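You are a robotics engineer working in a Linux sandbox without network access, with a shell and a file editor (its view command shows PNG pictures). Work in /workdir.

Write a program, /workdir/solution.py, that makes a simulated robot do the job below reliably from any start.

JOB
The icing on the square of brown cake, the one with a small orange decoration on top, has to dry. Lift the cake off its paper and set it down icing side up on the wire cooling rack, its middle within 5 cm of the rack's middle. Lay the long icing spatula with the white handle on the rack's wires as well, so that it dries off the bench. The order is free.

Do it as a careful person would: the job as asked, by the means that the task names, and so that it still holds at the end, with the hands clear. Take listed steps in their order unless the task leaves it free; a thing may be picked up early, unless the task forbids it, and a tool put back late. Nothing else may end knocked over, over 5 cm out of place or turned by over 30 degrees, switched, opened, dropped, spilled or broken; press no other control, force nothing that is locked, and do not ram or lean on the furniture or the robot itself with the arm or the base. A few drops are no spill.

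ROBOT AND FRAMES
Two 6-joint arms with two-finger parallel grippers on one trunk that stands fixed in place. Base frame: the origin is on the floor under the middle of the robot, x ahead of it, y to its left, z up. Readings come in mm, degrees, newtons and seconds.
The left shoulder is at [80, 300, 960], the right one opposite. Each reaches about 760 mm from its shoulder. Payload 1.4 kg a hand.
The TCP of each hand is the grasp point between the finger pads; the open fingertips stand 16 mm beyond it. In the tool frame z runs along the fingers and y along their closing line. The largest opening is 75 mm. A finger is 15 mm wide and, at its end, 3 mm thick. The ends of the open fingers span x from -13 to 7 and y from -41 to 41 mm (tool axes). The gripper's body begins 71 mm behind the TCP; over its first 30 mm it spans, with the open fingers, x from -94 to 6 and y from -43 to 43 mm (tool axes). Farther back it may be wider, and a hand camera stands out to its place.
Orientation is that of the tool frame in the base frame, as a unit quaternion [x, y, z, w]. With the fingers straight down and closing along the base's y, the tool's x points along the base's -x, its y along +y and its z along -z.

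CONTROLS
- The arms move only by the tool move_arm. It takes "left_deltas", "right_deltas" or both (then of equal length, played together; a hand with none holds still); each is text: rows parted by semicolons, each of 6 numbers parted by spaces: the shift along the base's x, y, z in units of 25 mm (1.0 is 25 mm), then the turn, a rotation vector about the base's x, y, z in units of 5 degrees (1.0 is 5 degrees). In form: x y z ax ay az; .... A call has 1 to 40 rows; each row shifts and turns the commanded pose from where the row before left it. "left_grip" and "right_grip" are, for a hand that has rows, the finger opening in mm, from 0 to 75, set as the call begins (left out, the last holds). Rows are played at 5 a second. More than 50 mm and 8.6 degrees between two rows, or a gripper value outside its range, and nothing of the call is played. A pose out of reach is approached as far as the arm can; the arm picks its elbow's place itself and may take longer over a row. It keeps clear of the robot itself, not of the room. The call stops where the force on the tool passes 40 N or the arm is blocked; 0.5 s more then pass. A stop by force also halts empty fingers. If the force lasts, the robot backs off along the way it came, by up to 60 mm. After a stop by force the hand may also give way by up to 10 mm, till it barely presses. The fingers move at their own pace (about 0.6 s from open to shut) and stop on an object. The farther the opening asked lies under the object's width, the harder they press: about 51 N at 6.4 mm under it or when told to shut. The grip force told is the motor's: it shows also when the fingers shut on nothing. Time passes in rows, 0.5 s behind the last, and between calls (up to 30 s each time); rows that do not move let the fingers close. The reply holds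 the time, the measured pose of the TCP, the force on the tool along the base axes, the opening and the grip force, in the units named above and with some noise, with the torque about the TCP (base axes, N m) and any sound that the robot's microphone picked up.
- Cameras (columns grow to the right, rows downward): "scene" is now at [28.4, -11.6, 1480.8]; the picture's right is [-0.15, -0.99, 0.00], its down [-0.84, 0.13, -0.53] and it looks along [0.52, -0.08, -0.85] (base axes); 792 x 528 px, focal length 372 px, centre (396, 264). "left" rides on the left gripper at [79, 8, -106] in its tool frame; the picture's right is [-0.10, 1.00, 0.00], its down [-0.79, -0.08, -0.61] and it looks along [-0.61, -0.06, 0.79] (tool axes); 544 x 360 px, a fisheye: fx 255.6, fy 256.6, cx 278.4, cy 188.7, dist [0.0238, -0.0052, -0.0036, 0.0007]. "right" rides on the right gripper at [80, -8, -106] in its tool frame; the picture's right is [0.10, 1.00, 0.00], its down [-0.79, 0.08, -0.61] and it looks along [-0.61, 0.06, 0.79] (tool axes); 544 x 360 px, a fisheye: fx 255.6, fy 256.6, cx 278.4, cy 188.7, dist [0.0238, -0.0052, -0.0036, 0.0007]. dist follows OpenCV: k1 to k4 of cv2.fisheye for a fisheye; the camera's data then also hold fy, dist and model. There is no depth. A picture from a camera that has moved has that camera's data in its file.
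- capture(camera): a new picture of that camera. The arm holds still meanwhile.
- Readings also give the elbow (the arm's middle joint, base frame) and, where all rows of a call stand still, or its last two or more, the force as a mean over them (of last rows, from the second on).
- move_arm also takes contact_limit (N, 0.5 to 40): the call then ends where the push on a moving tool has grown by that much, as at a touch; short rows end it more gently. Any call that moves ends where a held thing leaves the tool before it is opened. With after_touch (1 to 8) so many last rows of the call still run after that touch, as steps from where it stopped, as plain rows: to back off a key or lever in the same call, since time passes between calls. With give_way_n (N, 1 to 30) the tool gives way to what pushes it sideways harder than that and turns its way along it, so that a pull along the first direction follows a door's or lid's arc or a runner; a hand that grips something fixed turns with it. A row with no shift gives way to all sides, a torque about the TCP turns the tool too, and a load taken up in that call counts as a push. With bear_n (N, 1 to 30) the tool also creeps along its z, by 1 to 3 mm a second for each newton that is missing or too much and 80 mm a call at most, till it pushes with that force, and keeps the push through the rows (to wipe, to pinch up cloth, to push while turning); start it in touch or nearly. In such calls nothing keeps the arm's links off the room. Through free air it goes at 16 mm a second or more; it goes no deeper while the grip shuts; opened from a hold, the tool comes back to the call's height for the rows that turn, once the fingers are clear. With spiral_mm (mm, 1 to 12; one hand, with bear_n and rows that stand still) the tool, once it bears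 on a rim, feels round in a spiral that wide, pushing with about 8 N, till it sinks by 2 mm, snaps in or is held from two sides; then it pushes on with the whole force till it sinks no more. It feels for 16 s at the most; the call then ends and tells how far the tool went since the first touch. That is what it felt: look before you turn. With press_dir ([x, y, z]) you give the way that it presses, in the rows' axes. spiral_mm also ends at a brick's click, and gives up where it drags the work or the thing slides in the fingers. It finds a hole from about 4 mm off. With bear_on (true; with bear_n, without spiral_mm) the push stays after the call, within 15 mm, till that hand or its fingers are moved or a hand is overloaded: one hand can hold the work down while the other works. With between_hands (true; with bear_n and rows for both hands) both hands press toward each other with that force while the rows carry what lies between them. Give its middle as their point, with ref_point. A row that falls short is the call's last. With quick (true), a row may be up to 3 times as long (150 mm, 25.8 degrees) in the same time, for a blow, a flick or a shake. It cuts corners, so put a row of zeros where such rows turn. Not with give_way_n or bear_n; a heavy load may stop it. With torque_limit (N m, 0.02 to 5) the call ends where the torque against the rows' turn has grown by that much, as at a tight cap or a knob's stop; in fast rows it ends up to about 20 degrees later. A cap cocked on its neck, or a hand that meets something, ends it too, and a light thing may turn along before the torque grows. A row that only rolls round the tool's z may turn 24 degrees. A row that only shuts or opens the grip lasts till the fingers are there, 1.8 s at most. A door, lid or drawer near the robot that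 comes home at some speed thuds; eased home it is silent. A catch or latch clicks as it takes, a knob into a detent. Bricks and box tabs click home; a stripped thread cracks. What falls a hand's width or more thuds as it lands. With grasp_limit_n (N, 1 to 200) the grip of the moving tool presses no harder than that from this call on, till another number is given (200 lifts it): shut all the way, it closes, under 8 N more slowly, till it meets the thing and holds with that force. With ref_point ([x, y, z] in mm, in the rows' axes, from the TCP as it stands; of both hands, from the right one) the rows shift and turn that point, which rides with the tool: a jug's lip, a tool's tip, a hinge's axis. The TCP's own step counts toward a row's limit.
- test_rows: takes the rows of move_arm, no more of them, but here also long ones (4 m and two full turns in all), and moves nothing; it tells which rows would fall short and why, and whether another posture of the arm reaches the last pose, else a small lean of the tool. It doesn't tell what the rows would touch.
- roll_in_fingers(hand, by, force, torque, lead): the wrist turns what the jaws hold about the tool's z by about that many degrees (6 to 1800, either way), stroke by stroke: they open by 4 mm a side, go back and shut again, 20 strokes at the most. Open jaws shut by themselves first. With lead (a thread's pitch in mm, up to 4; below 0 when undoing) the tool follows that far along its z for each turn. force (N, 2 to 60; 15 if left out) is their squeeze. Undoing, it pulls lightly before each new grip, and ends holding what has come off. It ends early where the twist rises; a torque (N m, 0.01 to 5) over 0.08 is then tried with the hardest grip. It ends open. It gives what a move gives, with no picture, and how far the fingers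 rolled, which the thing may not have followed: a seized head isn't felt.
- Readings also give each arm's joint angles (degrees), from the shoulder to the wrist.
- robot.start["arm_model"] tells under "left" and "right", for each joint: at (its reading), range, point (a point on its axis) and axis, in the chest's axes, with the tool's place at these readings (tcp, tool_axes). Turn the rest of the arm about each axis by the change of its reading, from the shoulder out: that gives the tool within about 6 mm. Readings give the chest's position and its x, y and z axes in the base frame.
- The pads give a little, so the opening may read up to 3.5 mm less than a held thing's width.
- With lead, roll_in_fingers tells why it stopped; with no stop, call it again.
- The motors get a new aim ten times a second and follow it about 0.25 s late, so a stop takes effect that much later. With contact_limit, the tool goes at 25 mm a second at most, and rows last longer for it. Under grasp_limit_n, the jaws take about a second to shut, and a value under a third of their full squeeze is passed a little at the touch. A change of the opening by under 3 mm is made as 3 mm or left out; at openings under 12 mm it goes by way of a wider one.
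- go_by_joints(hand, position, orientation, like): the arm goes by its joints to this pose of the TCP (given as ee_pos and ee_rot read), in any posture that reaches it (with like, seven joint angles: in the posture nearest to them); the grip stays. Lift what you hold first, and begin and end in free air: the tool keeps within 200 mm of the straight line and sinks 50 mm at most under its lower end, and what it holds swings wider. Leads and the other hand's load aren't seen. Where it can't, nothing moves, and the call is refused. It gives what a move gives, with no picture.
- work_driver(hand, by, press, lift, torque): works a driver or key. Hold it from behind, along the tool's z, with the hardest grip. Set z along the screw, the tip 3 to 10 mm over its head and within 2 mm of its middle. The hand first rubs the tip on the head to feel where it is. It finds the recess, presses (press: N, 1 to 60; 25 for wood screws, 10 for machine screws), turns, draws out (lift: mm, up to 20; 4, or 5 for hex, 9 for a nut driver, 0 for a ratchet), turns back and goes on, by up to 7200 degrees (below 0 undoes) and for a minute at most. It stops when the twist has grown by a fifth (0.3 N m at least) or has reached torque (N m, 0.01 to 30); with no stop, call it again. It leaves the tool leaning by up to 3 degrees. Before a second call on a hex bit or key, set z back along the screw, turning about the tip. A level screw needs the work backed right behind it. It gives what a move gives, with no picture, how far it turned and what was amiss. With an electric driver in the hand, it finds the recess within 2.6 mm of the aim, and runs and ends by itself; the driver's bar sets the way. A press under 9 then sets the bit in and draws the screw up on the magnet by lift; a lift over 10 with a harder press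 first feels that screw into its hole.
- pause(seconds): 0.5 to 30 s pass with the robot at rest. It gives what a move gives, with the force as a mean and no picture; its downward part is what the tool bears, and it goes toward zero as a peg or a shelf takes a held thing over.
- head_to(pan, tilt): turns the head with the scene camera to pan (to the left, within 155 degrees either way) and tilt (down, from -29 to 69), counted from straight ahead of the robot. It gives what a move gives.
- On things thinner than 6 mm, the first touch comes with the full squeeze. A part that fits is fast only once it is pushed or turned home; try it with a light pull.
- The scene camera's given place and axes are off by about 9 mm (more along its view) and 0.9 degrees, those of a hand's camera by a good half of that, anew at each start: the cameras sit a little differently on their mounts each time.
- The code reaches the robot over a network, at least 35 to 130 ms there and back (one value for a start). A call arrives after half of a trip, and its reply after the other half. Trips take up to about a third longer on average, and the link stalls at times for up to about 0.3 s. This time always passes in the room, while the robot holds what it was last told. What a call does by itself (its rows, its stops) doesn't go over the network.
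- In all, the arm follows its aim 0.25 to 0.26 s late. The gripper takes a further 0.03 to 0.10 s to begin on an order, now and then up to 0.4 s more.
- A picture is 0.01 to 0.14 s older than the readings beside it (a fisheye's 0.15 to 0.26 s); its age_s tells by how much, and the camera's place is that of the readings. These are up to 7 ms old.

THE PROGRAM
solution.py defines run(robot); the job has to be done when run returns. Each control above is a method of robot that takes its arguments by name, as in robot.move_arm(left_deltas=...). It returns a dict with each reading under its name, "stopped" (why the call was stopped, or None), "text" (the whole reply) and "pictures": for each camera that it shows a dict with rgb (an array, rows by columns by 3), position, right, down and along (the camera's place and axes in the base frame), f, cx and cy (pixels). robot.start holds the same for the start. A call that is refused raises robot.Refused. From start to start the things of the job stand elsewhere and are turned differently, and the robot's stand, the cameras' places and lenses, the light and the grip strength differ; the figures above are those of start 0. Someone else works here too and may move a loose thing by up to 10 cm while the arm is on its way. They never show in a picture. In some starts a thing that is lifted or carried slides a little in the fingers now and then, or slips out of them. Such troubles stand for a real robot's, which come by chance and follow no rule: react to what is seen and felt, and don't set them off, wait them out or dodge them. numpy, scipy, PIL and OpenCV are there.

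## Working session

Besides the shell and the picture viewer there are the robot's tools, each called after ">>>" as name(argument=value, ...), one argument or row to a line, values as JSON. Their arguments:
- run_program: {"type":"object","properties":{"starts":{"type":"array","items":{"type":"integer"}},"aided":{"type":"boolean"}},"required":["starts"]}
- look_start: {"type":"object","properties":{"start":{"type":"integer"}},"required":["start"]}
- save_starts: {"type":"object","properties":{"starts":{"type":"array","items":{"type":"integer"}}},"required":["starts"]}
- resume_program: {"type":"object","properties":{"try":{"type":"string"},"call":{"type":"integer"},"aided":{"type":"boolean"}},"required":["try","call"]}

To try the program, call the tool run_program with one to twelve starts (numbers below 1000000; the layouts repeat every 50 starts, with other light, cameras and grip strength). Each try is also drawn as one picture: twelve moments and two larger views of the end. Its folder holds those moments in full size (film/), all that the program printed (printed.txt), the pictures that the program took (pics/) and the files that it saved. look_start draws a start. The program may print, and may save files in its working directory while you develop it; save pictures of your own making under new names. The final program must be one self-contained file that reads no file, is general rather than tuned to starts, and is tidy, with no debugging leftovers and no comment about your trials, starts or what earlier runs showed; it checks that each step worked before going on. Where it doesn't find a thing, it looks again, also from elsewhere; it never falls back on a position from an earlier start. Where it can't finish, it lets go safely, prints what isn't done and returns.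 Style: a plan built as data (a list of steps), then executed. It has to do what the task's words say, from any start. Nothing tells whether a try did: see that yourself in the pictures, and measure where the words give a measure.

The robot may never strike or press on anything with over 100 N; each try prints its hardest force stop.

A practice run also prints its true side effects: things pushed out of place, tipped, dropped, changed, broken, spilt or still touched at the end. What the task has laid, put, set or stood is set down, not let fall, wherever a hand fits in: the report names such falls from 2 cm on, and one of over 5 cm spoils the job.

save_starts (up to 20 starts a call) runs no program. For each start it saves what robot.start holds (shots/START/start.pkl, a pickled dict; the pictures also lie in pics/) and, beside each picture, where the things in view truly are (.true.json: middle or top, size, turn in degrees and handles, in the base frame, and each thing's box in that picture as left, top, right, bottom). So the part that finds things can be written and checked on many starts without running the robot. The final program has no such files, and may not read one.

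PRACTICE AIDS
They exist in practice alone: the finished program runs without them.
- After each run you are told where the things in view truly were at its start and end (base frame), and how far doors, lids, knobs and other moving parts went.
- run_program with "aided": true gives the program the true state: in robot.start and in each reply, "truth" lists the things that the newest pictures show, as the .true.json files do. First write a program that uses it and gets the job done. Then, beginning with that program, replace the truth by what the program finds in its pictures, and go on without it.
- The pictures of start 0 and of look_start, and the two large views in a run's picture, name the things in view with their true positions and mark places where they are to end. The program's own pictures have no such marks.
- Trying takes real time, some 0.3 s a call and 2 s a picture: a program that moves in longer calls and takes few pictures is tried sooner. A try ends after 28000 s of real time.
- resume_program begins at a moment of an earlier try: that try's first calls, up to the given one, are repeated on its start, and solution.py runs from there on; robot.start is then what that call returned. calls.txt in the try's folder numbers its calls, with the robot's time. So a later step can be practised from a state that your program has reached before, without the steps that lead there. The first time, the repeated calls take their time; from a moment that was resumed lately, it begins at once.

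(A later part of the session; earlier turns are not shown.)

```bash
cd /workdir && sed -n 830,1221p solution.py
```

```text
    def pose(self, back=0.0, up=0.0):
        return self.sighting.tool_pose(self.grip, back, up)

    def stand_off(self, back, up=0.0):
        """The pose `back` mm short of the grip's point, or as near to that as the arm reaches."""
        back -= self.grip.back
        more = self.sighting.shortfall(self.grip, back, up)
        return self.pose(back + (more if np.isfinite(more) else 0.0), up)

    def look(self, span, rivals=None, enough=0.62):
        """Take a picture with the hand, and go by the sighting that its pictures bear out best."""
        view = self.hand.view()
        borne_out = [sighting for sighting in rivals or [self.sighting] if sighting.look(view, span, enough)]
        require(borne_out, f"the hand's camera does not show the {self.NAME} where it was")
        self.sighting = max(borne_out, key=lambda sighting: sighting.score)

    def views(self, sighting, grip):
        return [(back, up) for back, up in self.VIEWS if np.isfinite(sighting.shortfall(grip, back - grip.back, up))]

    def choose(self, ways):
        way = min(ways, key=lambda way: way.cost, default=None)
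        require(way, f"no hand can bring the {self.NAME} onto the rack")
        self.hand, self.sighting, self.grip, self.route = way.sighting.hand, way.sighting, way.grip, way.route

    def yaws(self, seen):
        return [seen]

    def choose_hand(self):
        """Pick the hand and its side of the thing from the head's view, giving its reach 50 mm of doubt."""
        for name in ("rack", self.NAME):
            require(self.job.places[name], f"the {name} is not to be seen")
        place, ways = self.job.places[self.NAME], []
        for guess in self.yaws(place.yaw):
            sightings = [Sighting(hand, place._replace(yaw=guess)) for hand in self.job.hands]
            ways = ways or [way for sighting in sightings for yaw in (0, 180) for way in self.ways(sighting, yaw, 50)]
        self.choose(ways)

    def measure(self):
        """Find the thing with the hand's camera, and bring the head's view into line with that."""
        first, *others = self.views(self.sighting, self.grip)
        pos, rot = self.stand_off(*first)
        self.hand.travel(self.hand.above(pos, rot, TRAVEL_Z - pos[2]), rot)
        self.hand.settle(pos, rot)
        rivals = self.rivals(self.sighting.place)
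        rivals[0].score += 0.15          # the first is the likeliest
        self.look(60, rivals)
        seen, at_first = self.job.glance(self.NAME), self.sighting.place
        for view in others:
            self.hand.settle(*self.stand_off(*view))
            self.look(20, rivals)
        if seen and apart(at_first.pos, self.sighting.place.pos) < 20:
            self.job.head.learn(seen[self.NAME].pos, self.sighting.place.pos)
        self.job.glance("rack", "cake", "spatula")

    def choose_way(self):
        """Settle on the grip and the route, now that the hand has measured the thing."""
        self.choose(self.ways(self.sighting, self.grip.yaw, 0))

    def slide(self, shift, shut, squeeze):
        """Take the thing lightly, slide it over the bench and let go."""
        start, place = self.hand.pos, self.sighting.place
        with suppress(Slipped):          # so shallow a hold does not always count as one
            self.hand.grip(shut, grasp_limit_n=squeeze)
        for _ in range(2):
            with suppress(Slipped):
                self.hand.move(start + shift, self.hand.rot, 3)
                break
        self.hand.grip(OPEN)
        self.sighting = self.sighting.moved_to(place._replace(pos=place.pos + at_height(self.hand.pos - start, 0)))
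        self.sighting.loosen([5, 2, 0, 0, 0, 3, 0, 0, 0])

    def take(self):
        self.hand.grip(self.FINGERS.shut, grasp_limit_n=self.FINGERS.squeeze)
        require(self.FINGERS.least < self.hand.width < self.FINGERS.most,
                f"the fingers have not closed on the {self.NAME}")
        self.holding, self.hand.load = True, self.WEIGHT

    def holds(self):
        return self.holding and self.hand.width > self.FINGERS.shut + 3

    def go_holding(self, up, step):
        self.hand.settle(*self.stand_off(self.grip.back, up), step=step, within=7)
        require(self.holds(), f"the {self.NAME} has slipped out of the fingers")

    def hover(self):
        return HOVER

    def lift(self):
        self.job.handled.add(self.NAME)
        self.job.not_set_down.add(self.NAME)
        self.go_holding(RACK_Z + self.hover() - self.sighting.level, 5)

    def carry(self):
        for place in self.route:
            self.sighting = self.sighting.moved_to(place)
            self.go_holding(self.hover(), 14)

    def lower(self, poses):
        """Go down until the hand stays above its aim by more than the lost weight accounts for."""
        for pos, rot in poses:
            self.hand.move(pos, rot, 4)
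            if self.hand.pos[2] - pos[2] > 4 + 5 * self.WEIGHT:
                self.holding = False
                self.job.not_set_down.discard(self.NAME)
                return
        raise Failed(f"nothing bears the {self.NAME}")

    def set_down(self):
        self.lower(self.pose(0.0, up) for up in range(0, -50, -4))

    def let_go(self):
        if self.hand.load:
            self.job.held_at[self.NAME] = bearing(self.hand.rot[:, 2])
        self.hand.relax()
        self.hand.grip(np.clip(self.hand.width, self.FINGERS.open, OPEN))
        self.hand.rise(45.0, 5.0)

    def give_up(self):
        """Set down what is still held where it is, and get the hand clear."""
        self.job.handled.add(self.NAME)
        if self.hand is None:
            return
        with suppress(Failed):           # a stop on the way down also means that the thing is borne
            self.hand.play([], still=5)
            if self.holds():
                self.lower([(self.hand.pos - down * UP, self.hand.rot) for down in range(5, 150, 5)])
        self.let_go()


class CakeTransfer(Transfer):
    """The cake barely fits between the fingers, and it may stand at the end of the arm's reach.

    A flatter hand reaches farther, but has to grip higher to keep its camera off the bench.
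    """

    NAME, WEIGHT = "cake", 1.5
    FINGERS = Fingers(open=OPEN, shut=40, squeeze=5, least=49, most=68)
    VIEWS = [(270, 55), (165, 60), (100, 35)]
    GRIPS = {(45, 6): 0, (56, 10): 0.2, (58, 14): 7, (60, 18): 14, (35, 4): 20}      # (pitch, back): cost
    BACK_AT_CORNERS, BACK_TO_LIFT = 46, 27       # the fingertips are past its corners; the hold bears its weight
    NEAR_ENOUGH = 30                             # to the rack's middle

    def yaws(self, seen):
        """The head may take the cake's long side for its short one; a hand that has held it knows better."""
        held = self.job.held_at.get(self.NAME)
        return [seen, seen + 90] if held is None else [held + wrap(seen - held, 90)]

    def rivals(self, place):
        """The cake's foot is sharp on the paper and indistinct on the wires. After a fall it may lean on the rim."""
        if self.NAME in self.job.not_set_down:
            return [Sighting(self.hand, place._replace(roll=roll), cake_edges, 2.0, lean=8) for roll in (0, 20, -20)]
        return [Sighting(self.hand, place, cake_edges, 0.4 if place.pos[2] == BENCH_Z else 4.0)]

    def hover(self):
        """The farther back the cake is held, the lower its far end hangs."""
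        return HOVER + 0.6 * (self.grip.back - 6)

    def grip_at(self, place, yaw, pitch, back):
        """The lowest grip at this pitch for which the camera and the fingertips pass over all that is in their way."""
        def step(xs, ys, margin):
            points = place.pos + list(product(xs, ys, [0])) @ turn((place.yaw + yaw) * UP).T
            return max(self.job.floor(points, margin) - place.pos[2], 0)

        behind, _, over = tool_axes(0, pitch) @ CAMERA_IN_TOOL
        for_camera = step((behind, behind - 35, behind - 70), [0], 20) + CAMERA_CLEARANCE - over
        for_fingers = step((-55, -25, 5), (-42, 42), 5) + FINGERTIP_DROP
        return Grip(max(24.0, for_camera, for_fingers) * UP, yaw, pitch, back)

    def target(self, sighting, grip):
        """The rack's middle, or the nearest place to it from which the other hand can go on."""
        rack, hand = self.job.places["rack"], sighting.hand
        other = Sighting(next(other for other in self.job.hands if other is not hand), rack)
        for offset in sorted(product(range(-144, 145, 8), range(-72, 73, 8), [0]), key=np.linalg.norm):
            pos = rack.pos + turn(rack.yaw * UP) @ offset
            for twist in (0, 15, -15, 30, -30, 45, -45):
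                place = Place(pos, bearing(pos - hand.shoulder) + twist - grip.yaw)
                handy = (other.moved_to(Place(pos, place.yaw + error)).reaches(grip, back)
                         for error, back in product((-10, 10), (-25, 90)))
                if (sighting.moved_to(place).reaches(grip, 0.0, 12.0) and self.has_room(place, grip)
                        and (apart(pos, rack.pos) < self.NEAR_ENOUGH or all(handy))):
                    return place
        return None

    def has_room(self, place, grip):
        spatula = self.job.places["spatula"]
        return (self.grip_at(place, grip.yaw, grip.pitch, grip.back).at[2] <= grip.at[2]
                and (spatula is None or outside(spatula, SPATULA_HALF, place.pos) > 60))

    def ways(self, sighting, yaw, doubt):
        """Yield a way for each grip that reaches the rack, and the cake after a short draw at most."""
        for (pitch, back), cost in self.GRIPS.items():
            grip = self.grip_at(sighting.place, yaw, pitch, back)
            draw = sighting.shortfall(grip)
            if (grip.at[2] < 36 and back + draw - self.job.draw_left < self.BACK_TO_LIFT + doubt
                    and self.views(sighting, grip)):
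                target = self.target(sighting, grip)
                if target:
                    miss = apart(target.pos, self.job.places["rack"].pos)
                    cost += (0.008 if sighting.level == BENCH_Z else 0.1) * draw ** 2
                    cost += max(draw - self.job.draw_left, 0) + (miss if miss < self.NEAR_ENOUGH else 60)
                    yield Way(cost, sighting, grip, [target])

    def line_up(self):
        """Centre the open fingers just before the cake's near face."""
        for tolerance in np.linspace(0.8, 1.8, 8):
            self.hand.settle(*self.stand_off(CAKE_HALF[0] + 23, 1.0), step=6)
            self.look(12)
            error = self.stand_off(CAKE_HALF[0] + 23, 1.0)[0] - self.hand.pos
            if abs(error @ heading(self.sighting.place.yaw + 90)) < tolerance and abs(error[2]) < 4:
                return
        raise Failed("the fingers do not line up with the cake")

    def reach_round(self):
        """Slide the fingers along the cake's sides, checking first that their tips have passed its corners."""
        for back in (self.BACK_AT_CORNERS, self.grip.back):
            before = self.sighting.place.pos
            if back == self.grip.back or apart(self.hand.pos, before) > back + 8:
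                self.hand.settle(*self.stand_off(back), step=3)
                self.look(12, enough=0.48)
                require(apart(self.sighting.place.pos, before) < 6, "a finger pushes the cake")

    def draw_near(self):
        """If the grip is out of reach, take the cake lightly by its near end and draw it closer."""
        grip = self.grip
        if self.sighting.shortfall(grip) > 12:
            self.grip = self.grip_at(self.sighting.place, grip.yaw, *max(self.GRIPS))
        self.line_up()
        self.reach_round()
        for _ in range(3):
            place, draw = self.sighting.place, min(self.sighting.shortfall(grip), self.job.draw_left)
            if draw <= min(7, 22 - grip.back):
                break
            self.slide(5 * UP - (draw + 8) * heading(place.yaw + grip.yaw), shut=57, squeeze=3)
            self.look(20)
            self.reach_round()
            self.job.draw_left = max(self.job.draw_left - apart(place.pos, self.sighting.place.pos), 0)
        require(grip.back + self.sighting.shortfall(grip) < self.BACK_TO_LIFT, "the cake stays out of reach")
        if self.grip is not grip:
            self.grip = grip
            self.reach_round()

    def check_rack(self):
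        """Follow the rack if it has been moved meanwhile."""
        before = self.job.places["rack"]
        if self.job.glance("rack") and apart(self.job.places["rack"].pos, before.pos) > 12:
            self.route = [self.target(self.sighting, self.grip)]
            require(self.route[0], "the rack is out of reach")
            self.carry()


class SpatulaTransfer(Transfer):
    """The spatula is held at the front of its handle, and laid lengthwise beside the cake."""

    NAME, WEIGHT = "spatula", 0.9
    FINGERS = Fingers(open=45, shut=0, squeeze=40, least=13, most=33)
    VIEWS = [(85, 110), (10, 70), (0, 45)]
    LEAST_MARGINS = np.array([15, 25, -85, 15, 10])
    GOOD_MARGINS = np.array([30, 38, 20, 28, 22])

    def rivals(self, place):
        return [Sighting(self.hand, place, spatula_edges, lie) for lie in self.job.lies()]

    def targets(self, start):
        """List (cost, place, direction away from the cake), the best first.

        On the rack the blade's tip may stand out. Last come places on the bench
        where the spatula points ahead, to be taken up again with a better grip.
        """
        rack, cake = self.job.places["rack"], self.job.places["cake"]
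        targets = []
        for yaw, aside, ahead in product(rack.yaw + np.arange(0, 360, 6), (78, 90, 104, 125), range(-30, 91, 15)):
            for outward in (heading(yaw + 90), heading(yaw - 90)):
                place = Place(rack.pos + aside * outward + ahead * heading(yaw), yaw)
                margins = spatula_margins(place, rack, cake)
                if np.all(margins > self.LEAST_MARGINS):
                    cost = np.maximum(self.GOOD_MARGINS - margins, 0) @ (3, 3, 2, 5, 3)
                    cost += 0.3 * abs(wrap(yaw - start.yaw)) + 0.05 * apart(start.pos, place.pos)
                    targets.append((cost, place, outward))
        for butt, yaw in product(along(start, [-SPATULA_HALF[0], -80.0, 0.0]), (0, -20, 20)):
            place = Place(at_height(butt + (SPATULA_HALF[0] + 30) * heading(yaw), BENCH_Z), yaw)
            if abs(wrap(start.yaw)) > 45 and outside(rack, RACK_HALF, along(place, SPATULA_LINE)).min() > 40:
                targets.append((1000 + abs(yaw), place, np.zeros(3)))
        return sorted(targets, key=lambda target: target[0])

    def routes(self, start, target, outward):
        """Yield (cost, places on the way): low, to come in beside the cake, or else over it."""
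        for off in (30, 70, 120):
            yield 0.1 * off, [target._replace(pos=target.pos + off * outward)]
        yield 200, [place._replace(pos=at_height(place.pos, RACK_Z + 70)) for place in (start, target)]

    def is_free(self, sighting, grip, route):
        """Whether the arm can follow a route, with the spatula well beside the cake or over it."""
        rack, cake = self.job.places["rack"], self.job.places["cake"]
        gap = min(32, spatula_margins(sighting.place, rack, cake)[3:].min())
        for (start, end), part in product(zip([sighting.place, *route], route), np.linspace(1, 0.1, 12)):
            held = (1 - part) * along(start, grip.at[0]) + part * along(end, grip.at[0])
            yaw = start.yaw + part * wrap(end.yaw - start.yaw)
            place = Place(at_height(held - grip.at[0] * heading(yaw), end.pos[2]), yaw, roll=part * end.roll)
            if not sighting.moved_to(place).reaches(grip, 0.0, HOVER):
                return False
            if end.pos[2] <= RACK_Z and spatula_margins(place, rack, cake)[3:].min() < gap:
                return False
        return True

    def ways(self, sighting, yaw, doubt):
        """Yield ever better ways. A flatter hand, a grip farther back and a slight roll add reach."""
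        start, least = sighting.place, np.inf
        height = (sighting.variant or SPATULA_LIES[0]).grip
        grips = [Grip(np.array([SPATULA_BALANCE - back, 0, height + abs(roll) / 4]), yaw, pitch, 0.0, roll)
                 for roll, back, pitch in product((0, 12, -12, 24, -24), (0, 25), (35, 44, 51, 15))]
        grips = [grip for grip in grips if sighting.shortfall(grip, 0.0, 45.0) <= doubt and self.views(sighting, grip)]
        for (cost, place, outward), grip, roll in product(self.targets(start) if grips else [], grips, (0, 10, -10)):
            cost += 0.5 * abs(grip.pitch - 35) + 2 * (SPATULA_BALANCE - grip.at[0]) + 0.3 * yaw
            cost += 2 * abs(roll) + 6 * abs(grip.roll)
            target = place._replace(roll=roll - grip.roll)
            if cost < least and sighting.moved_to(target).reaches(grip, 0.0, HOVER):
                for detour, route in self.routes(start, target, outward):
                    if cost + detour < least and self.is_free(sighting, grip, route):
                        least = cost + detour
                        yield Way(least, sighting, grip, [*route, target])

    def leave_rim(self):
        """If the rack's rim would keep a finger from the handle, slide the spatula off by its highest part."""
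        rack, place, grip = self.job.places["rack"], self.sighting.place, self.grip
        held, sides = along(place, grip.at[0]), [heading(place.yaw + 90), heading(place.yaw - 90)]
        inward = min(sides, key=lambda side: outside(rack, RACK_HALF, held + side))
        gap = outside(rack, RACK_HALF, held + FINGER_ROOM * inward)
        if gap < 3 and outside(rack, RACK_HALF, along(place, [HANDLE_SPAN[0], grip.at[0]])).min() > 0:
            height = RACK_Z - BENCH_Z + FINGERTIP_DROP
            self.grip = grip._replace(at=np.array([self.sighting.variant.summit, 0, height]))
            self.reach_round()
            self.slide((gap - 18) * inward, shut=0, squeeze=15)
            self.grip = grip
            self.hand.settle(*self.stand_off(*self.VIEWS[1]), step=8)
            self.look(40)
            self.choose_way()

    def reach_round(self):
        """Look once more, while the camera still sees over the handle, and come down on it."""
        camera_over = (tool_axes(0, self.grip.pitch) @ CAMERA_IN_TOOL)[2]
        self.hand.settle(*self.pose(0.0, max(25, 50 - camera_over)), step=10)
        self.look(12)
        self.hand.settle(*self.pose(), step=4, grip=55)


# ---------------------------------------------------------------- the plan

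Task = namedtuple("Task", "goal is_done transfer steps")

PLAN = [
    Task("the cake stands icing side up on the middle of the rack", Job.cake_is_placed, CakeTransfer,
         ["choose_hand", "measure", "choose_way", "draw_near", "take", "lift", "carry",
          "check_rack", "set_down", "let_go"]),
    Task("the spatula lies on the rack's wires", Job.spatula_is_placed, SpatulaTransfer,
         ["choose_hand", "measure", "choose_way", "leave_rim", "reach_round", "take", "lift", "carry",
          "set_down", "let_go"]),
]
ATTEMPTS = 10


def perform(robot, action):
    """Run one step; tell why, if it fails."""
    try:
        action()
    except (Failed, robot.Refused) as trouble:
        print(f"{action.__name__}: {trouble}")
        return False
    return True


def needs_work(task, job):
    """A thing that has merely fallen into its place is set down anew."""
    return not task.is_done(job) or task.transfer.NAME in job.not_set_down


def run(robot):
    job = Job(robot)
    attempts = {task.goal: ATTEMPTS for task in PLAN}
    while True:
        perform(robot, job.survey)
        task = next((task for task in PLAN if attempts[task.goal] and needs_work(task, job)), None)
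        if task is None:
            break
        attempts[task.goal] -= 1
        transfer = task.transfer(job)
        if not all(perform(robot, getattr(transfer, step)) for step in task.steps):
            perform(robot, transfer.give_up)
    for task in PLAN:
        print("done:" if task.is_done(job) else "NOT done:", task.goal)
    for name in job.not_set_down:
        print(f"NOT set down: the {name} slipped and lies where it fell")
```

>>> run_program(
  starts=[2038,2039,2040,2041,2042,2043,2044,2045,2046,2047,2048,2049],
)

```text
start 2038: the program ran to its end; ended at 247 s after 122 calls; force stops 0; side effects: none; picture: runs/050_start2038/film.png
truly, at the start (base frame, mm): pumpkin cake middle [773.0, 203.0, 925.0]; cooling rack top [699.0, -211.0, 918.0], turned -173.0 degrees; icing spatula middle [583.0, -455.0, 915.0], turned -16.0 degrees; cinnamon roll middle [502.0, 589.0, 929.0]; flour sack middle [455.0, 390.0, 553.0], turned -90.0 degrees; cooling rack middle [699.0, -211.0, 909.0], turned -173.0 degrees
truly, at the end (base frame, mm): pumpkin cake middle [694.0, -213.0, 942.0]; cooling rack top [699.0, -211.0, 918.0], turned -173.0 degrees; icing spatula middle [710.0, -304.0, 933.0], turned 6.0 degrees; cinnamon roll middle [502.0, 589.0, 929.0]; cinnamon roll middle [505.0, 733.0, 929.0]
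done: the cake stands icing side up on the middle of the rack
done: the spatula lies on the rack's wires

start 2039: the program ran to its end; ended at 153 s after 72 calls; force stops 0; side effects: none; picture: runs/050_start2039/film.png
truly, at the start (base frame, mm): pumpkin cake middle [773.0, 303.0, 925.0]; cooling rack top [669.0, -45.0, 918.0], turned 123.0 degrees; icing spatula middle [575.0, -375.0, 915.0], turned -21.0 degrees; flour sack middle [455.0, 490.0, 553.0], turned -90.0 degrees; cinnamon roll middle [502.0, 689.0, 929.0]; cooling rack middle [669.0, -45.0, 909.0], turned 123.0 degrees
truly, at the end (base frame, mm): pumpkin cake middle [673.0, -50.0, 942.0]; cooling rack top [669.0, -45.0, 918.0], turned 123.0 degrees; icing spatula middle [599.0, -93.0, 933.0], turned -48.0 degrees; cinnamon roll middle [502.0, 689.0, 929.0]
done: the cake stands icing side up on the middle of the rack
done: the spatula lies on the rack's wires

start 2040: the program ran to its end; ended at 145 s after 85 calls; force stops 0; side effects: none; picture: runs/050_start2040/film.png
truly, at the start (base frame, mm): pumpkin cake middle [773.0, 253.0, 925.0]; cooling rack top [536.0, 10.0, 918.0], turned 3.0 degrees; icing spatula middle [597.0, -376.0, 915.0], turned -11.0 degrees; cooling rack middle [536.0, 10.0, 909.0], turned 3.0 degrees; flour sack middle [455.0, 440.0, 553.0], turned -90.0 degrees; cinnamon roll middle [502.0, 639.0, 929.0]
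truly, at the end (base frame, mm): pumpkin cake middle [539.0, 9.0, 942.0]; icing spatula middle [552.0, -85.0, 933.0], turned -3.0 degrees; cinnamon roll middle [502.0, 639.0, 929.0]; cinnamon roll middle [505.0, 783.0, 929.0]
done: the cake stands icing side up on the middle of the rack
done: the spatula lies on the rack's wires

start 2041: the program ran to its end; ended at 120 s after 73 calls; force stops 0; side effects: none; picture: runs/050_start2041/film.png
truly, at the start (base frame, mm): pumpkin cake middle [723.0, 353.0, 925.0]; cooling rack top [514.0, 30.0, 918.0], turned -8.0 degrees; icing spatula middle [647.0, -286.0, 915.0], turned 6.0 degrees; cooling rack middle [514.0, 30.0, 909.0], turned -8.0 degrees
truly, at the end (base frame, mm): pumpkin cake middle [514.0, 20.0, 942.0]; icing spatula middle [510.0, -63.0, 933.0], turned -14.0 degrees; cinnamon roll middle [452.0, 739.0, 929.0]
done: the cake stands icing side up on the middle of the rack
done: the spatula lies on the rack's wires

start 2042: the program ran to its end; ended at 168 s after 83 calls; force stops 0; side effects: none; picture: runs/050_start2042/film.png
truly, at the start (base frame, mm): pumpkin cake middle [773.0, 303.0, 925.0]; cooling rack top [651.0, -10.0, 918.0], turned 93.0 degrees; icing spatula middle [665.0, -368.0, 915.0], turned -34.0 degrees; flour sack middle [455.0, 490.0, 553.0], turned -90.0 degrees; cinnamon roll middle [502.0, 689.0, 929.0]
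truly, at the end (base frame, mm): pumpkin cake middle [665.0, -14.0, 942.0]; cooling rack top [651.0, -11.0, 918.0], turned 93.0 degrees; icing spatula middle [692.0, -132.0, 933.0], turned -33.0 degrees; cinnamon roll middle [502.0, 689.0, 929.0]
done: the cake stands icing side up on the middle of the rack
done: the spatula lies on the rack's wires

start 2043: the program ran to its end; ended at 157 s after 85 calls; force stops 0; side effects: none; picture: runs/050_start2043/film.png
truly, at the start (base frame, mm): pumpkin cake middle [773.0, 253.0, 925.0]; cooling rack top [574.0, -10.0, 918.0], turned 11.0 degrees; icing spatula middle [500.0, -348.0, 915.0], turned -117.0 degrees; flour sack middle [455.0, 440.0, 553.0], turned -90.0 degrees; cinnamon roll middle [502.0, 639.0, 929.0]; cooling rack middle [574.0, -10.0, 909.0], turned 11.0 degrees
truly, at the end (base frame, mm): pumpkin cake middle [588.0, -22.0, 942.0]; cooling rack top [574.0, -10.0, 918.0], turned 11.0 degrees; icing spatula middle [601.0, -115.0, 933.0], turned -167.0 degrees; cinnamon roll middle [502.0, 639.0, 929.0]; cinnamon roll middle [505.0, 783.0, 929.0]
done: the cake stands icing side up on the middle of the rack
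done: the spatula lies on the rack's wires

start 2044: the program ran to its end; ended at 142 s after 72 calls; force stops 0; side effects: none; picture: runs/050_start2044/film.png
truly, at the start (base frame, mm): pumpkin cake middle [723.0, 353.0, 925.0]; cooling rack top [541.0, -21.0, 918.0], turned 131.0 degrees; icing spatula middle [573.0, -308.0, 915.0], turned -6.0 degrees; cooling rack middle [541.0, -21.0, 909.0], turned 131.0 degrees
truly, at the end (base frame, mm): pumpkin cake middle [549.0, -20.0, 942.0]; cooling rack top [541.0, -21.0, 918.0], turned 131.0 degrees; icing spatula middle [498.0, -85.0, 933.0], turned -41.0 degrees; cinnamon roll middle [452.0, 739.0, 929.0]
done: the cake stands icing side up on the middle of the rack
done: the spatula lies on the rack's wires

start 2045: the program ran to its end; ended at 133 s after 77 calls; force stops 0; side effects: none; picture: runs/050_start2045/film.png
truly, at the start (base frame, mm): pumpkin cake middle [723.0, 353.0, 925.0]; cooling rack top [635.0, 43.0, 918.0], turned -76.0 degrees; icing spatula middle [686.0, -294.0, 915.0], turned -20.0 degrees; cooling rack middle [635.0, 43.0, 909.0], turned -76.0 degrees; paper square middle [732.0, 371.0, 901.0], its own corners [[684.0, 458.0, 900.0], [640.0, 339.0, 900.0], [787.0, 278.0, 900.0], [790.0, 418.0, 905.0]], 100% lying open
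truly, at the end (base frame, mm): pumpkin cake middle [628.0, 45.0, 942.0]; icing spatula middle [685.0, -11.0, 933.0], turned 50.0 degrees; cinnamon roll middle [452.0, 739.0, 929.0]
done: the cake stands icing side up on the middle of the rack
done: the spatula lies on the rack's wires

start 2046: the program ran to its end; ended at 174 s after 81 calls; force stops 0; side effects: none; picture: runs/050_start2046/film.png
truly, at the start (base frame, mm): pumpkin cake middle [773.0, 303.0, 925.0]; cooling rack top [606.0, -6.0, 918.0], turned 78.0 degrees; icing spatula middle [601.0, -337.0, 915.0], turned -20.0 degrees; flour sack middle [455.0, 490.0, 553.0], turned -90.0 degrees; cooling rack middle [606.0, -6.0, 909.0], turned 78.0 degrees; cinnamon roll middle [502.0, 689.0, 929.0]
truly, at the end (base frame, mm): pumpkin cake middle [615.0, -20.0, 942.0]; cooling rack top [606.0, -6.0, 918.0], turned 78.0 degrees; icing spatula middle [604.0, -139.0, 933.0], turned -50.0 degrees; cinnamon roll middle [502.0, 689.0, 929.0]
done: the cake stands icing side up on the middle of the rack
done: the spatula lies on the rack's wires

start 2047: the program ran to its end; ended at 143 s after 81 calls; force stops 0; side effects: none; picture: runs/050_start2047/film.png
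truly, at the start (base frame, mm): pumpkin cake middle [773.0, 303.0, 925.0]; cooling rack top [553.0, -62.0, 918.0], turned -6.0 degrees; icing spatula middle [560.0, -361.0, 915.0], turned -43.0 degrees; cooling rack middle [553.0, -62.0, 909.0], turned -6.0 degrees; flour sack middle [455.0, 490.0, 553.0], turned -90.0 degrees; cinnamon roll middle [502.0, 689.0, 929.0]
truly, at the end (base frame, mm): pumpkin cake middle [552.0, -68.0, 942.0]; cooling rack top [553.0, -62.0, 918.0], turned -6.0 degrees; icing spatula middle [550.0, -148.0, 933.0], turned -13.0 degrees; cinnamon roll middle [502.0, 689.0, 929.0]
done: the cake stands icing side up on the middle of the rack
done: the spatula lies on the rack's wires

start 2048: the program ran to its end; ended at 181 s after 81 calls; force stops 0; side effects: none; picture: runs/050_start2048/film.png
truly, at the start (base frame, mm): pumpkin cake middle [773.0, 303.0, 925.0]; cooling rack top [564.0, 30.0, 918.0], turned 0.0 degrees; icing spatula middle [546.0, -283.0, 915.0], turned -81.0 degrees; cooling rack middle [564.0, 30.0, 909.0], turned 0.0 degrees; flour sack middle [455.0, 490.0, 553.0], turned -90.0 degrees; icing crumb middle [686.0, 501.0, 901.0], turned -10.0 degrees; cinnamon roll middle [502.0, 689.0, 929.0]
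truly, at the end (base frame, mm): pumpkin cake middle [558.0, 21.0, 942.0]; icing spatula middle [565.0, -69.0, 933.0], turned 0.0 degrees; cinnamon roll middle [502.0, 689.0, 929.0]
done: the cake stands icing side up on the middle of the rack
done: the spatula lies on the rack's wires

start 2049: the program ran to its end; ended at 127 s after 72 calls; force stops 0; side effects: none; picture: runs/050_start2049/film.png
truly, at the start (base frame, mm): pumpkin cake middle [723.0, 353.0, 925.0]; cooling rack top [638.0, -20.0, 918.0], turned -179.0 degrees; icing spatula middle [493.0, -244.0, 915.0], turned -16.0 degrees
truly, at the end (base frame, mm): pumpkin cake middle [635.0, -29.0, 942.0]; cooling rack top [638.0, -20.0, 918.0], turned -179.0 degrees; icing spatula middle [643.0, -129.0, 933.0], turned -3.0 degrees; cinnamon roll middle [452.0, 739.0, 929.0]
done: the cake stands icing side up on the middle of the rack
done: the spatula lies on the rack's wires
```

View /workdir/runs/050_start2042/film.png

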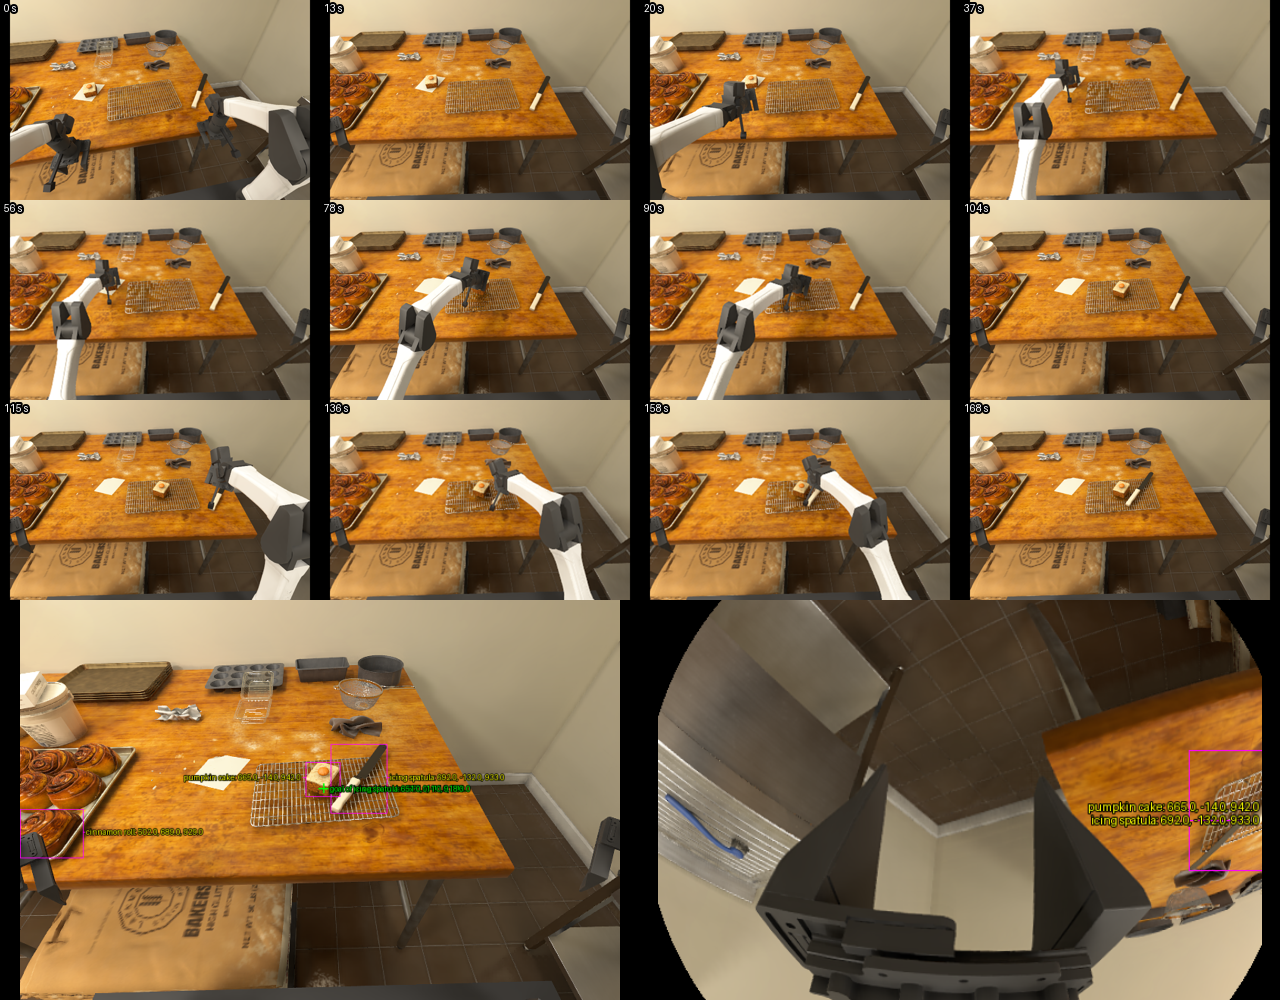

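```bash
cd /workdir && ls runs/050_start2042 runs/050_start2042/film; for d in runs/050_*; do echo $d; cat $d/printed.txt | grep -v '^done'; done
```

```text
runs/050_start2042:
calls.txt
film
film.png
pics
printed.txt
solution.py

runs/050_start2042/film:
00_0s.png
01_13s.png
02_20s.png
03_37s.png
04_56s.png
05_78s.png
06_90s.png
07_104s.png
08_115s.png
09_136s.png
10_158s.png
11_168s.png
runs/050_start2038
runs/050_start2039
runs/050_start2040
runs/050_start2041
runs/050_start2042
runs/050_start2043
runs/050_start2044
runs/050_start2045
runs/050_start2046
runs/050_start2047
runs/050_start2048
runs/050_start2049
```

>>> run_program(
  starts=[2000,2001,2002,2003,2004,2005,2006,2007,2008,2009,2010,2011],
)

```text
start 2000: the program ran to its end; ended at 196 s after 108 calls; force stops 0; side effects: none; picture: runs/051_start2000/film.png
truly, at the start (base frame, mm): pumpkin cake middle [773.0, 303.0, 925.0]; cooling rack top [545.0, -27.0, 918.0], turned 136.0 degrees; icing spatula middle [658.0, -335.0, 915.0], turned -10.0 degrees; cooling rack middle [545.0, -27.0, 909.0], turned 136.0 degrees; flour sack middle [455.0, 490.0, 553.0], turned -90.0 degrees; icing crumb middle [686.0, 501.0, 901.0], turned -10.0 degrees; cinnamon roll middle [502.0, 689.0, 929.0]
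truly, at the end (base frame, mm): pumpkin cake middle [549.0, -32.0, 942.0]; cooling rack top [545.0, -27.0, 918.0], turned 136.0 degrees; icing spatula middle [486.0, -102.0, 933.0], turned -41.0 degrees; cinnamon roll middle [502.0, 689.0, 929.0]
carry: stopped in row 7 (right hand): the held thing left the tool; the commanded pose is now the measured one
done: the cake stands icing side up on the middle of the rack
done: the spatula lies on the rack's wires

start 2001: the program ran to its end; ended at 159 s after 80 calls; force stops 0; side effects: none; picture: runs/051_start2001/film.png
truly, at the start (base frame, mm): pumpkin cake middle [773.0, 303.0, 925.0]; cooling rack top [605.0, -112.0, 918.0], turned -168.0 degrees; icing spatula middle [657.0, -327.0, 915.0], turned -2.0 degrees; cooling rack middle [605.0, -112.0, 909.0], turned -168.0 degrees; flour sack middle [455.0, 490.0, 553.0], turned -90.0 degrees; cinnamon roll middle [502.0, 689.0, 929.0]
truly, at the end (base frame, mm): pumpkin cake middle [605.0, -119.0, 942.0]; cooling rack top [605.0, -112.0, 918.0], turned -168.0 degrees; icing spatula middle [626.0, -201.0, 933.0], turned 11.0 degrees; cinnamon roll middle [502.0, 689.0, 929.0]
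done: the cake stands icing side up on the middle of the rack
done: the spatula lies on the rack's wires

start 2002: the program ran to its end; ended at 163 s after 79 calls; force stops 0; side effects: none; picture: runs/051_start2002/film.png
truly, at the start (base frame, mm): pumpkin cake middle [773.0, 353.0, 925.0]; cooling rack top [608.0, 91.0, 918.0], turned -171.0 degrees; icing spatula middle [511.0, -319.0, 915.0], turned -39.0 degrees; cooling rack middle [608.0, 91.0, 909.0], turned -171.0 degrees; flour sack middle [455.0, 540.0, 553.0], turned -90.0 degrees
truly, at the end (base frame, mm): pumpkin cake middle [611.0, 86.0, 942.0]; icing spatula middle [634.0, -4.0, 933.0], turned 4.0 degrees; cinnamon roll middle [502.0, 739.0, 929.0]
done: the cake stands icing side up on the middle of the rack
done: the spatula lies on the rack's wires

start 2003: the program ran to its end; ended at 131 s after 73 calls; force stops 0; side effects: none; picture: runs/051_start2003/film.png
truly, at the start (base frame, mm): pumpkin cake middle [773.0, 303.0, 925.0]; cooling rack top [566.0, 18.0, 918.0], turned 178.0 degrees; icing spatula middle [588.0, -313.0, 915.0], turned -31.0 degrees; cooling rack middle [566.0, 18.0, 909.0], turned 178.0 degrees; flour sack middle [455.0, 490.0, 553.0], turned -90.0 degrees; cinnamon roll middle [502.0, 689.0, 929.0]
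truly, at the end (base frame, mm): pumpkin cake middle [578.0, 21.0, 942.0]; icing spatula middle [568.0, -62.0, 933.0], turned -9.0 degrees; cinnamon roll middle [502.0, 689.0, 929.0]
done: the cake stands icing side up on the middle of the rack
done: the spatula lies on the rack's wires

start 2004: the program ran to its end; ended at 137 s after 73 calls; force stops 0; side effects: none; picture: runs/051_start2004/film.png
truly, at the start (base frame, mm): pumpkin cake middle [773.0, 303.0, 925.0]; cooling rack top [576.0, 32.0, 918.0], turned -171.0 degrees; icing spatula middle [602.0, -289.0, 915.0], turned -42.0 degrees; cooling rack middle [576.0, 32.0, 909.0], turned -171.0 degrees; flour sack middle [455.0, 490.0, 553.0], turned -90.0 degrees; cinnamon roll middle [502.0, 689.0, 929.0]
truly, at the end (base frame, mm): pumpkin cake middle [584.0, 29.0, 942.0]; icing spatula middle [594.0, -53.0, 933.0], turned 2.0 degrees; cinnamon roll middle [502.0, 689.0, 929.0]
done: the cake stands icing side up on the middle of the rack
done: the spatula lies on the rack's wires

start 2005: the program ran to its end; ended at 129 s after 68 calls; force stops 0; side effects: none; picture: runs/051_start2005/film.png
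truly, at the start (base frame, mm): pumpkin cake middle [723.0, 353.0, 925.0]; cooling rack top [614.0, 43.0, 918.0], turned 0.0 degrees; icing spatula middle [576.0, -240.0, 915.0], turned 22.0 degrees; cooling rack middle [614.0, 43.0, 909.0], turned 0.0 degrees
truly, at the end (base frame, mm): pumpkin cake middle [623.0, 49.0, 942.0]; icing spatula middle [615.0, -39.0, 933.0], turned -1.0 degrees; cinnamon roll middle [452.0, 739.0, 929.0]
done: the cake stands icing side up on the middle of the rack
done: the spatula lies on the rack's wires

start 2006: the program ran to its end; ended at 154 s after 76 calls; force stops 0; side effects: none; picture: runs/051_start2006/film.png
truly, at the start (base frame, mm): pumpkin cake middle [773.0, 353.0, 925.0]; cooling rack top [666.0, -46.0, 918.0], turned 118.0 degrees; icing spatula middle [570.0, -346.0, 915.0], turned -1.0 degrees; flour sack middle [455.0, 540.0, 553.0], turned -90.0 degrees; cooling rack middle [666.0, -46.0, 909.0], turned 118.0 degrees
truly, at the end (base frame, mm): pumpkin cake middle [676.0, -57.0, 942.0]; cooling rack top [666.0, -46.0, 918.0], turned 118.0 degrees; icing spatula middle [658.0, -168.0, 933.0], turned -45.0 degrees; cinnamon roll middle [502.0, 739.0, 929.0]
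done: the cake stands icing side up on the middle of the rack
done: the spatula lies on the rack's wires

start 2007: the program ran to its end; ended at 158 s after 77 calls; force stops 0; side effects: none; picture: runs/051_start2007/film.png
truly, at the start (base frame, mm): pumpkin cake middle [723.0, 353.0, 925.0]; cooling rack top [621.0, 52.0, 918.0], turned 19.0 degrees; icing spatula middle [675.0, -257.0, 915.0], turned -38.0 degrees; cooling rack middle [621.0, 52.0, 909.0], turned 19.0 degrees; paper square middle [732.0, 371.0, 901.0], its own corners [[684.0, 458.0, 900.0], [640.0, 339.0, 900.0], [787.0, 278.0, 900.0], [790.0, 418.0, 905.0]], 100% lying open
truly, at the end (base frame, mm): pumpkin cake middle [630.0, 55.0, 942.0]; icing spatula middle [654.0, -28.0, 933.0], turned 13.0 degrees; cinnamon roll middle [452.0, 739.0, 929.0]; icing crumb middle [636.0, 551.0, 901.0], turned -10.0 degrees
done: the cake stands icing side up on the middle of the rack
done: the spatula lies on the rack's wires

start 2008: the program ran to its end; ended at 180 s after 88 calls; force stops 0; side effects: none; picture: runs/051_start2008/film.png
truly, at the start (base frame, mm): pumpkin cake middle [773.0, 403.0, 925.0]; cooling rack top [621.0, 49.0, 918.0], turned 110.0 degrees; icing spatula middle [552.0, -288.0, 915.0], turned -20.0 degrees; cooling rack middle [621.0, 49.0, 909.0], turned 110.0 degrees
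truly, at the end (base frame, mm): pumpkin cake middle [619.0, 36.0, 942.0]; icing spatula middle [692.0, -32.0, 933.0], turned 51.0 degrees; cinnamon roll middle [502.0, 789.0, 929.0]
done: the cake stands icing side up on the middle of the rack
done: the spatula lies on the rack's wires

start 2009: the program ran to its end; ended at 159 s after 80 calls; force stops 0; side effects: none; picture: runs/051_start2009/film.png
truly, at the start (base frame, mm): pumpkin cake middle [773.0, 303.0, 925.0]; cooling rack top [580.0, 30.0, 918.0], turned 0.0 degrees; icing spatula middle [675.0, -153.0, 915.0], turned 6.0 degrees; cooling rack middle [580.0, 30.0, 909.0], turned 0.0 degrees; flour sack middle [455.0, 490.0, 553.0], turned -90.0 degrees; cinnamon roll middle [502.0, 689.0, 929.0]
truly, at the end (base frame, mm): pumpkin cake middle [613.0, 9.0, 942.0]; cooling rack top [580.0, 30.0, 918.0], turned 0.0 degrees; icing spatula middle [591.0, -73.0, 933.0], turned -6.0 degrees; cinnamon roll middle [502.0, 689.0, 929.0]
done: the cake stands icing side up on the middle of the rack
done: the spatula lies on the rack's wires

start 2010: the program ran to its end; ended at 136 s after 71 calls; force stops 0; side effects: none; picture: runs/051_start2010/film.png
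truly, at the start (base frame, mm): pumpkin cake middle [773.0, 303.0, 925.0]; cooling rack top [650.0, -12.0, 918.0], turned 15.0 degrees; icing spatula middle [523.0, -325.0, 915.0], turned 2.0 degrees; flour sack middle [455.0, 490.0, 553.0], turned -90.0 degrees; cooling rack middle [650.0, -12.0, 909.0], turned 15.0 degrees; icing crumb middle [686.0, 501.0, 901.0], turned -10.0 degrees; cinnamon roll middle [502.0, 689.0, 929.0]
truly, at the end (base frame, mm): pumpkin cake middle [656.0, -11.0, 942.0]; cooling rack top [650.0, -12.0, 918.0], turned 16.0 degrees; icing spatula middle [679.0, -103.0, 933.0], turned 10.0 degrees; cinnamon roll middle [502.0, 689.0, 929.0]
done: the cake stands icing side up on the middle of the rack
done: the spatula lies on the rack's wires

start 2011: the program ran to its end; ended at 149 s after 81 calls; force stops 0; side effects: none; picture: runs/051_start2011/film.png
truly, at the start (base frame, mm): pumpkin cake middle [773.0, 353.0, 925.0]; cooling rack top [580.0, -25.0, 918.0], turned -168.0 degrees; icing spatula middle [679.0, -306.0, 915.0], turned -31.0 degrees; cooling rack middle [580.0, -25.0, 909.0], turned -168.0 degrees; flour sack middle [455.0, 540.0, 553.0], turned -90.0 degrees
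truly, at the end (base frame, mm): pumpkin cake middle [575.0, -29.0, 942.0]; cooling rack top [580.0, -25.0, 918.0], turned -168.0 degrees; icing spatula middle [600.0, -113.0, 933.0], turned 11.0 degrees; cinnamon roll middle [502.0, 739.0, 929.0]
done: the cake stands icing side up on the middle of the rack
done: the spatula lies on the rack's wires
```

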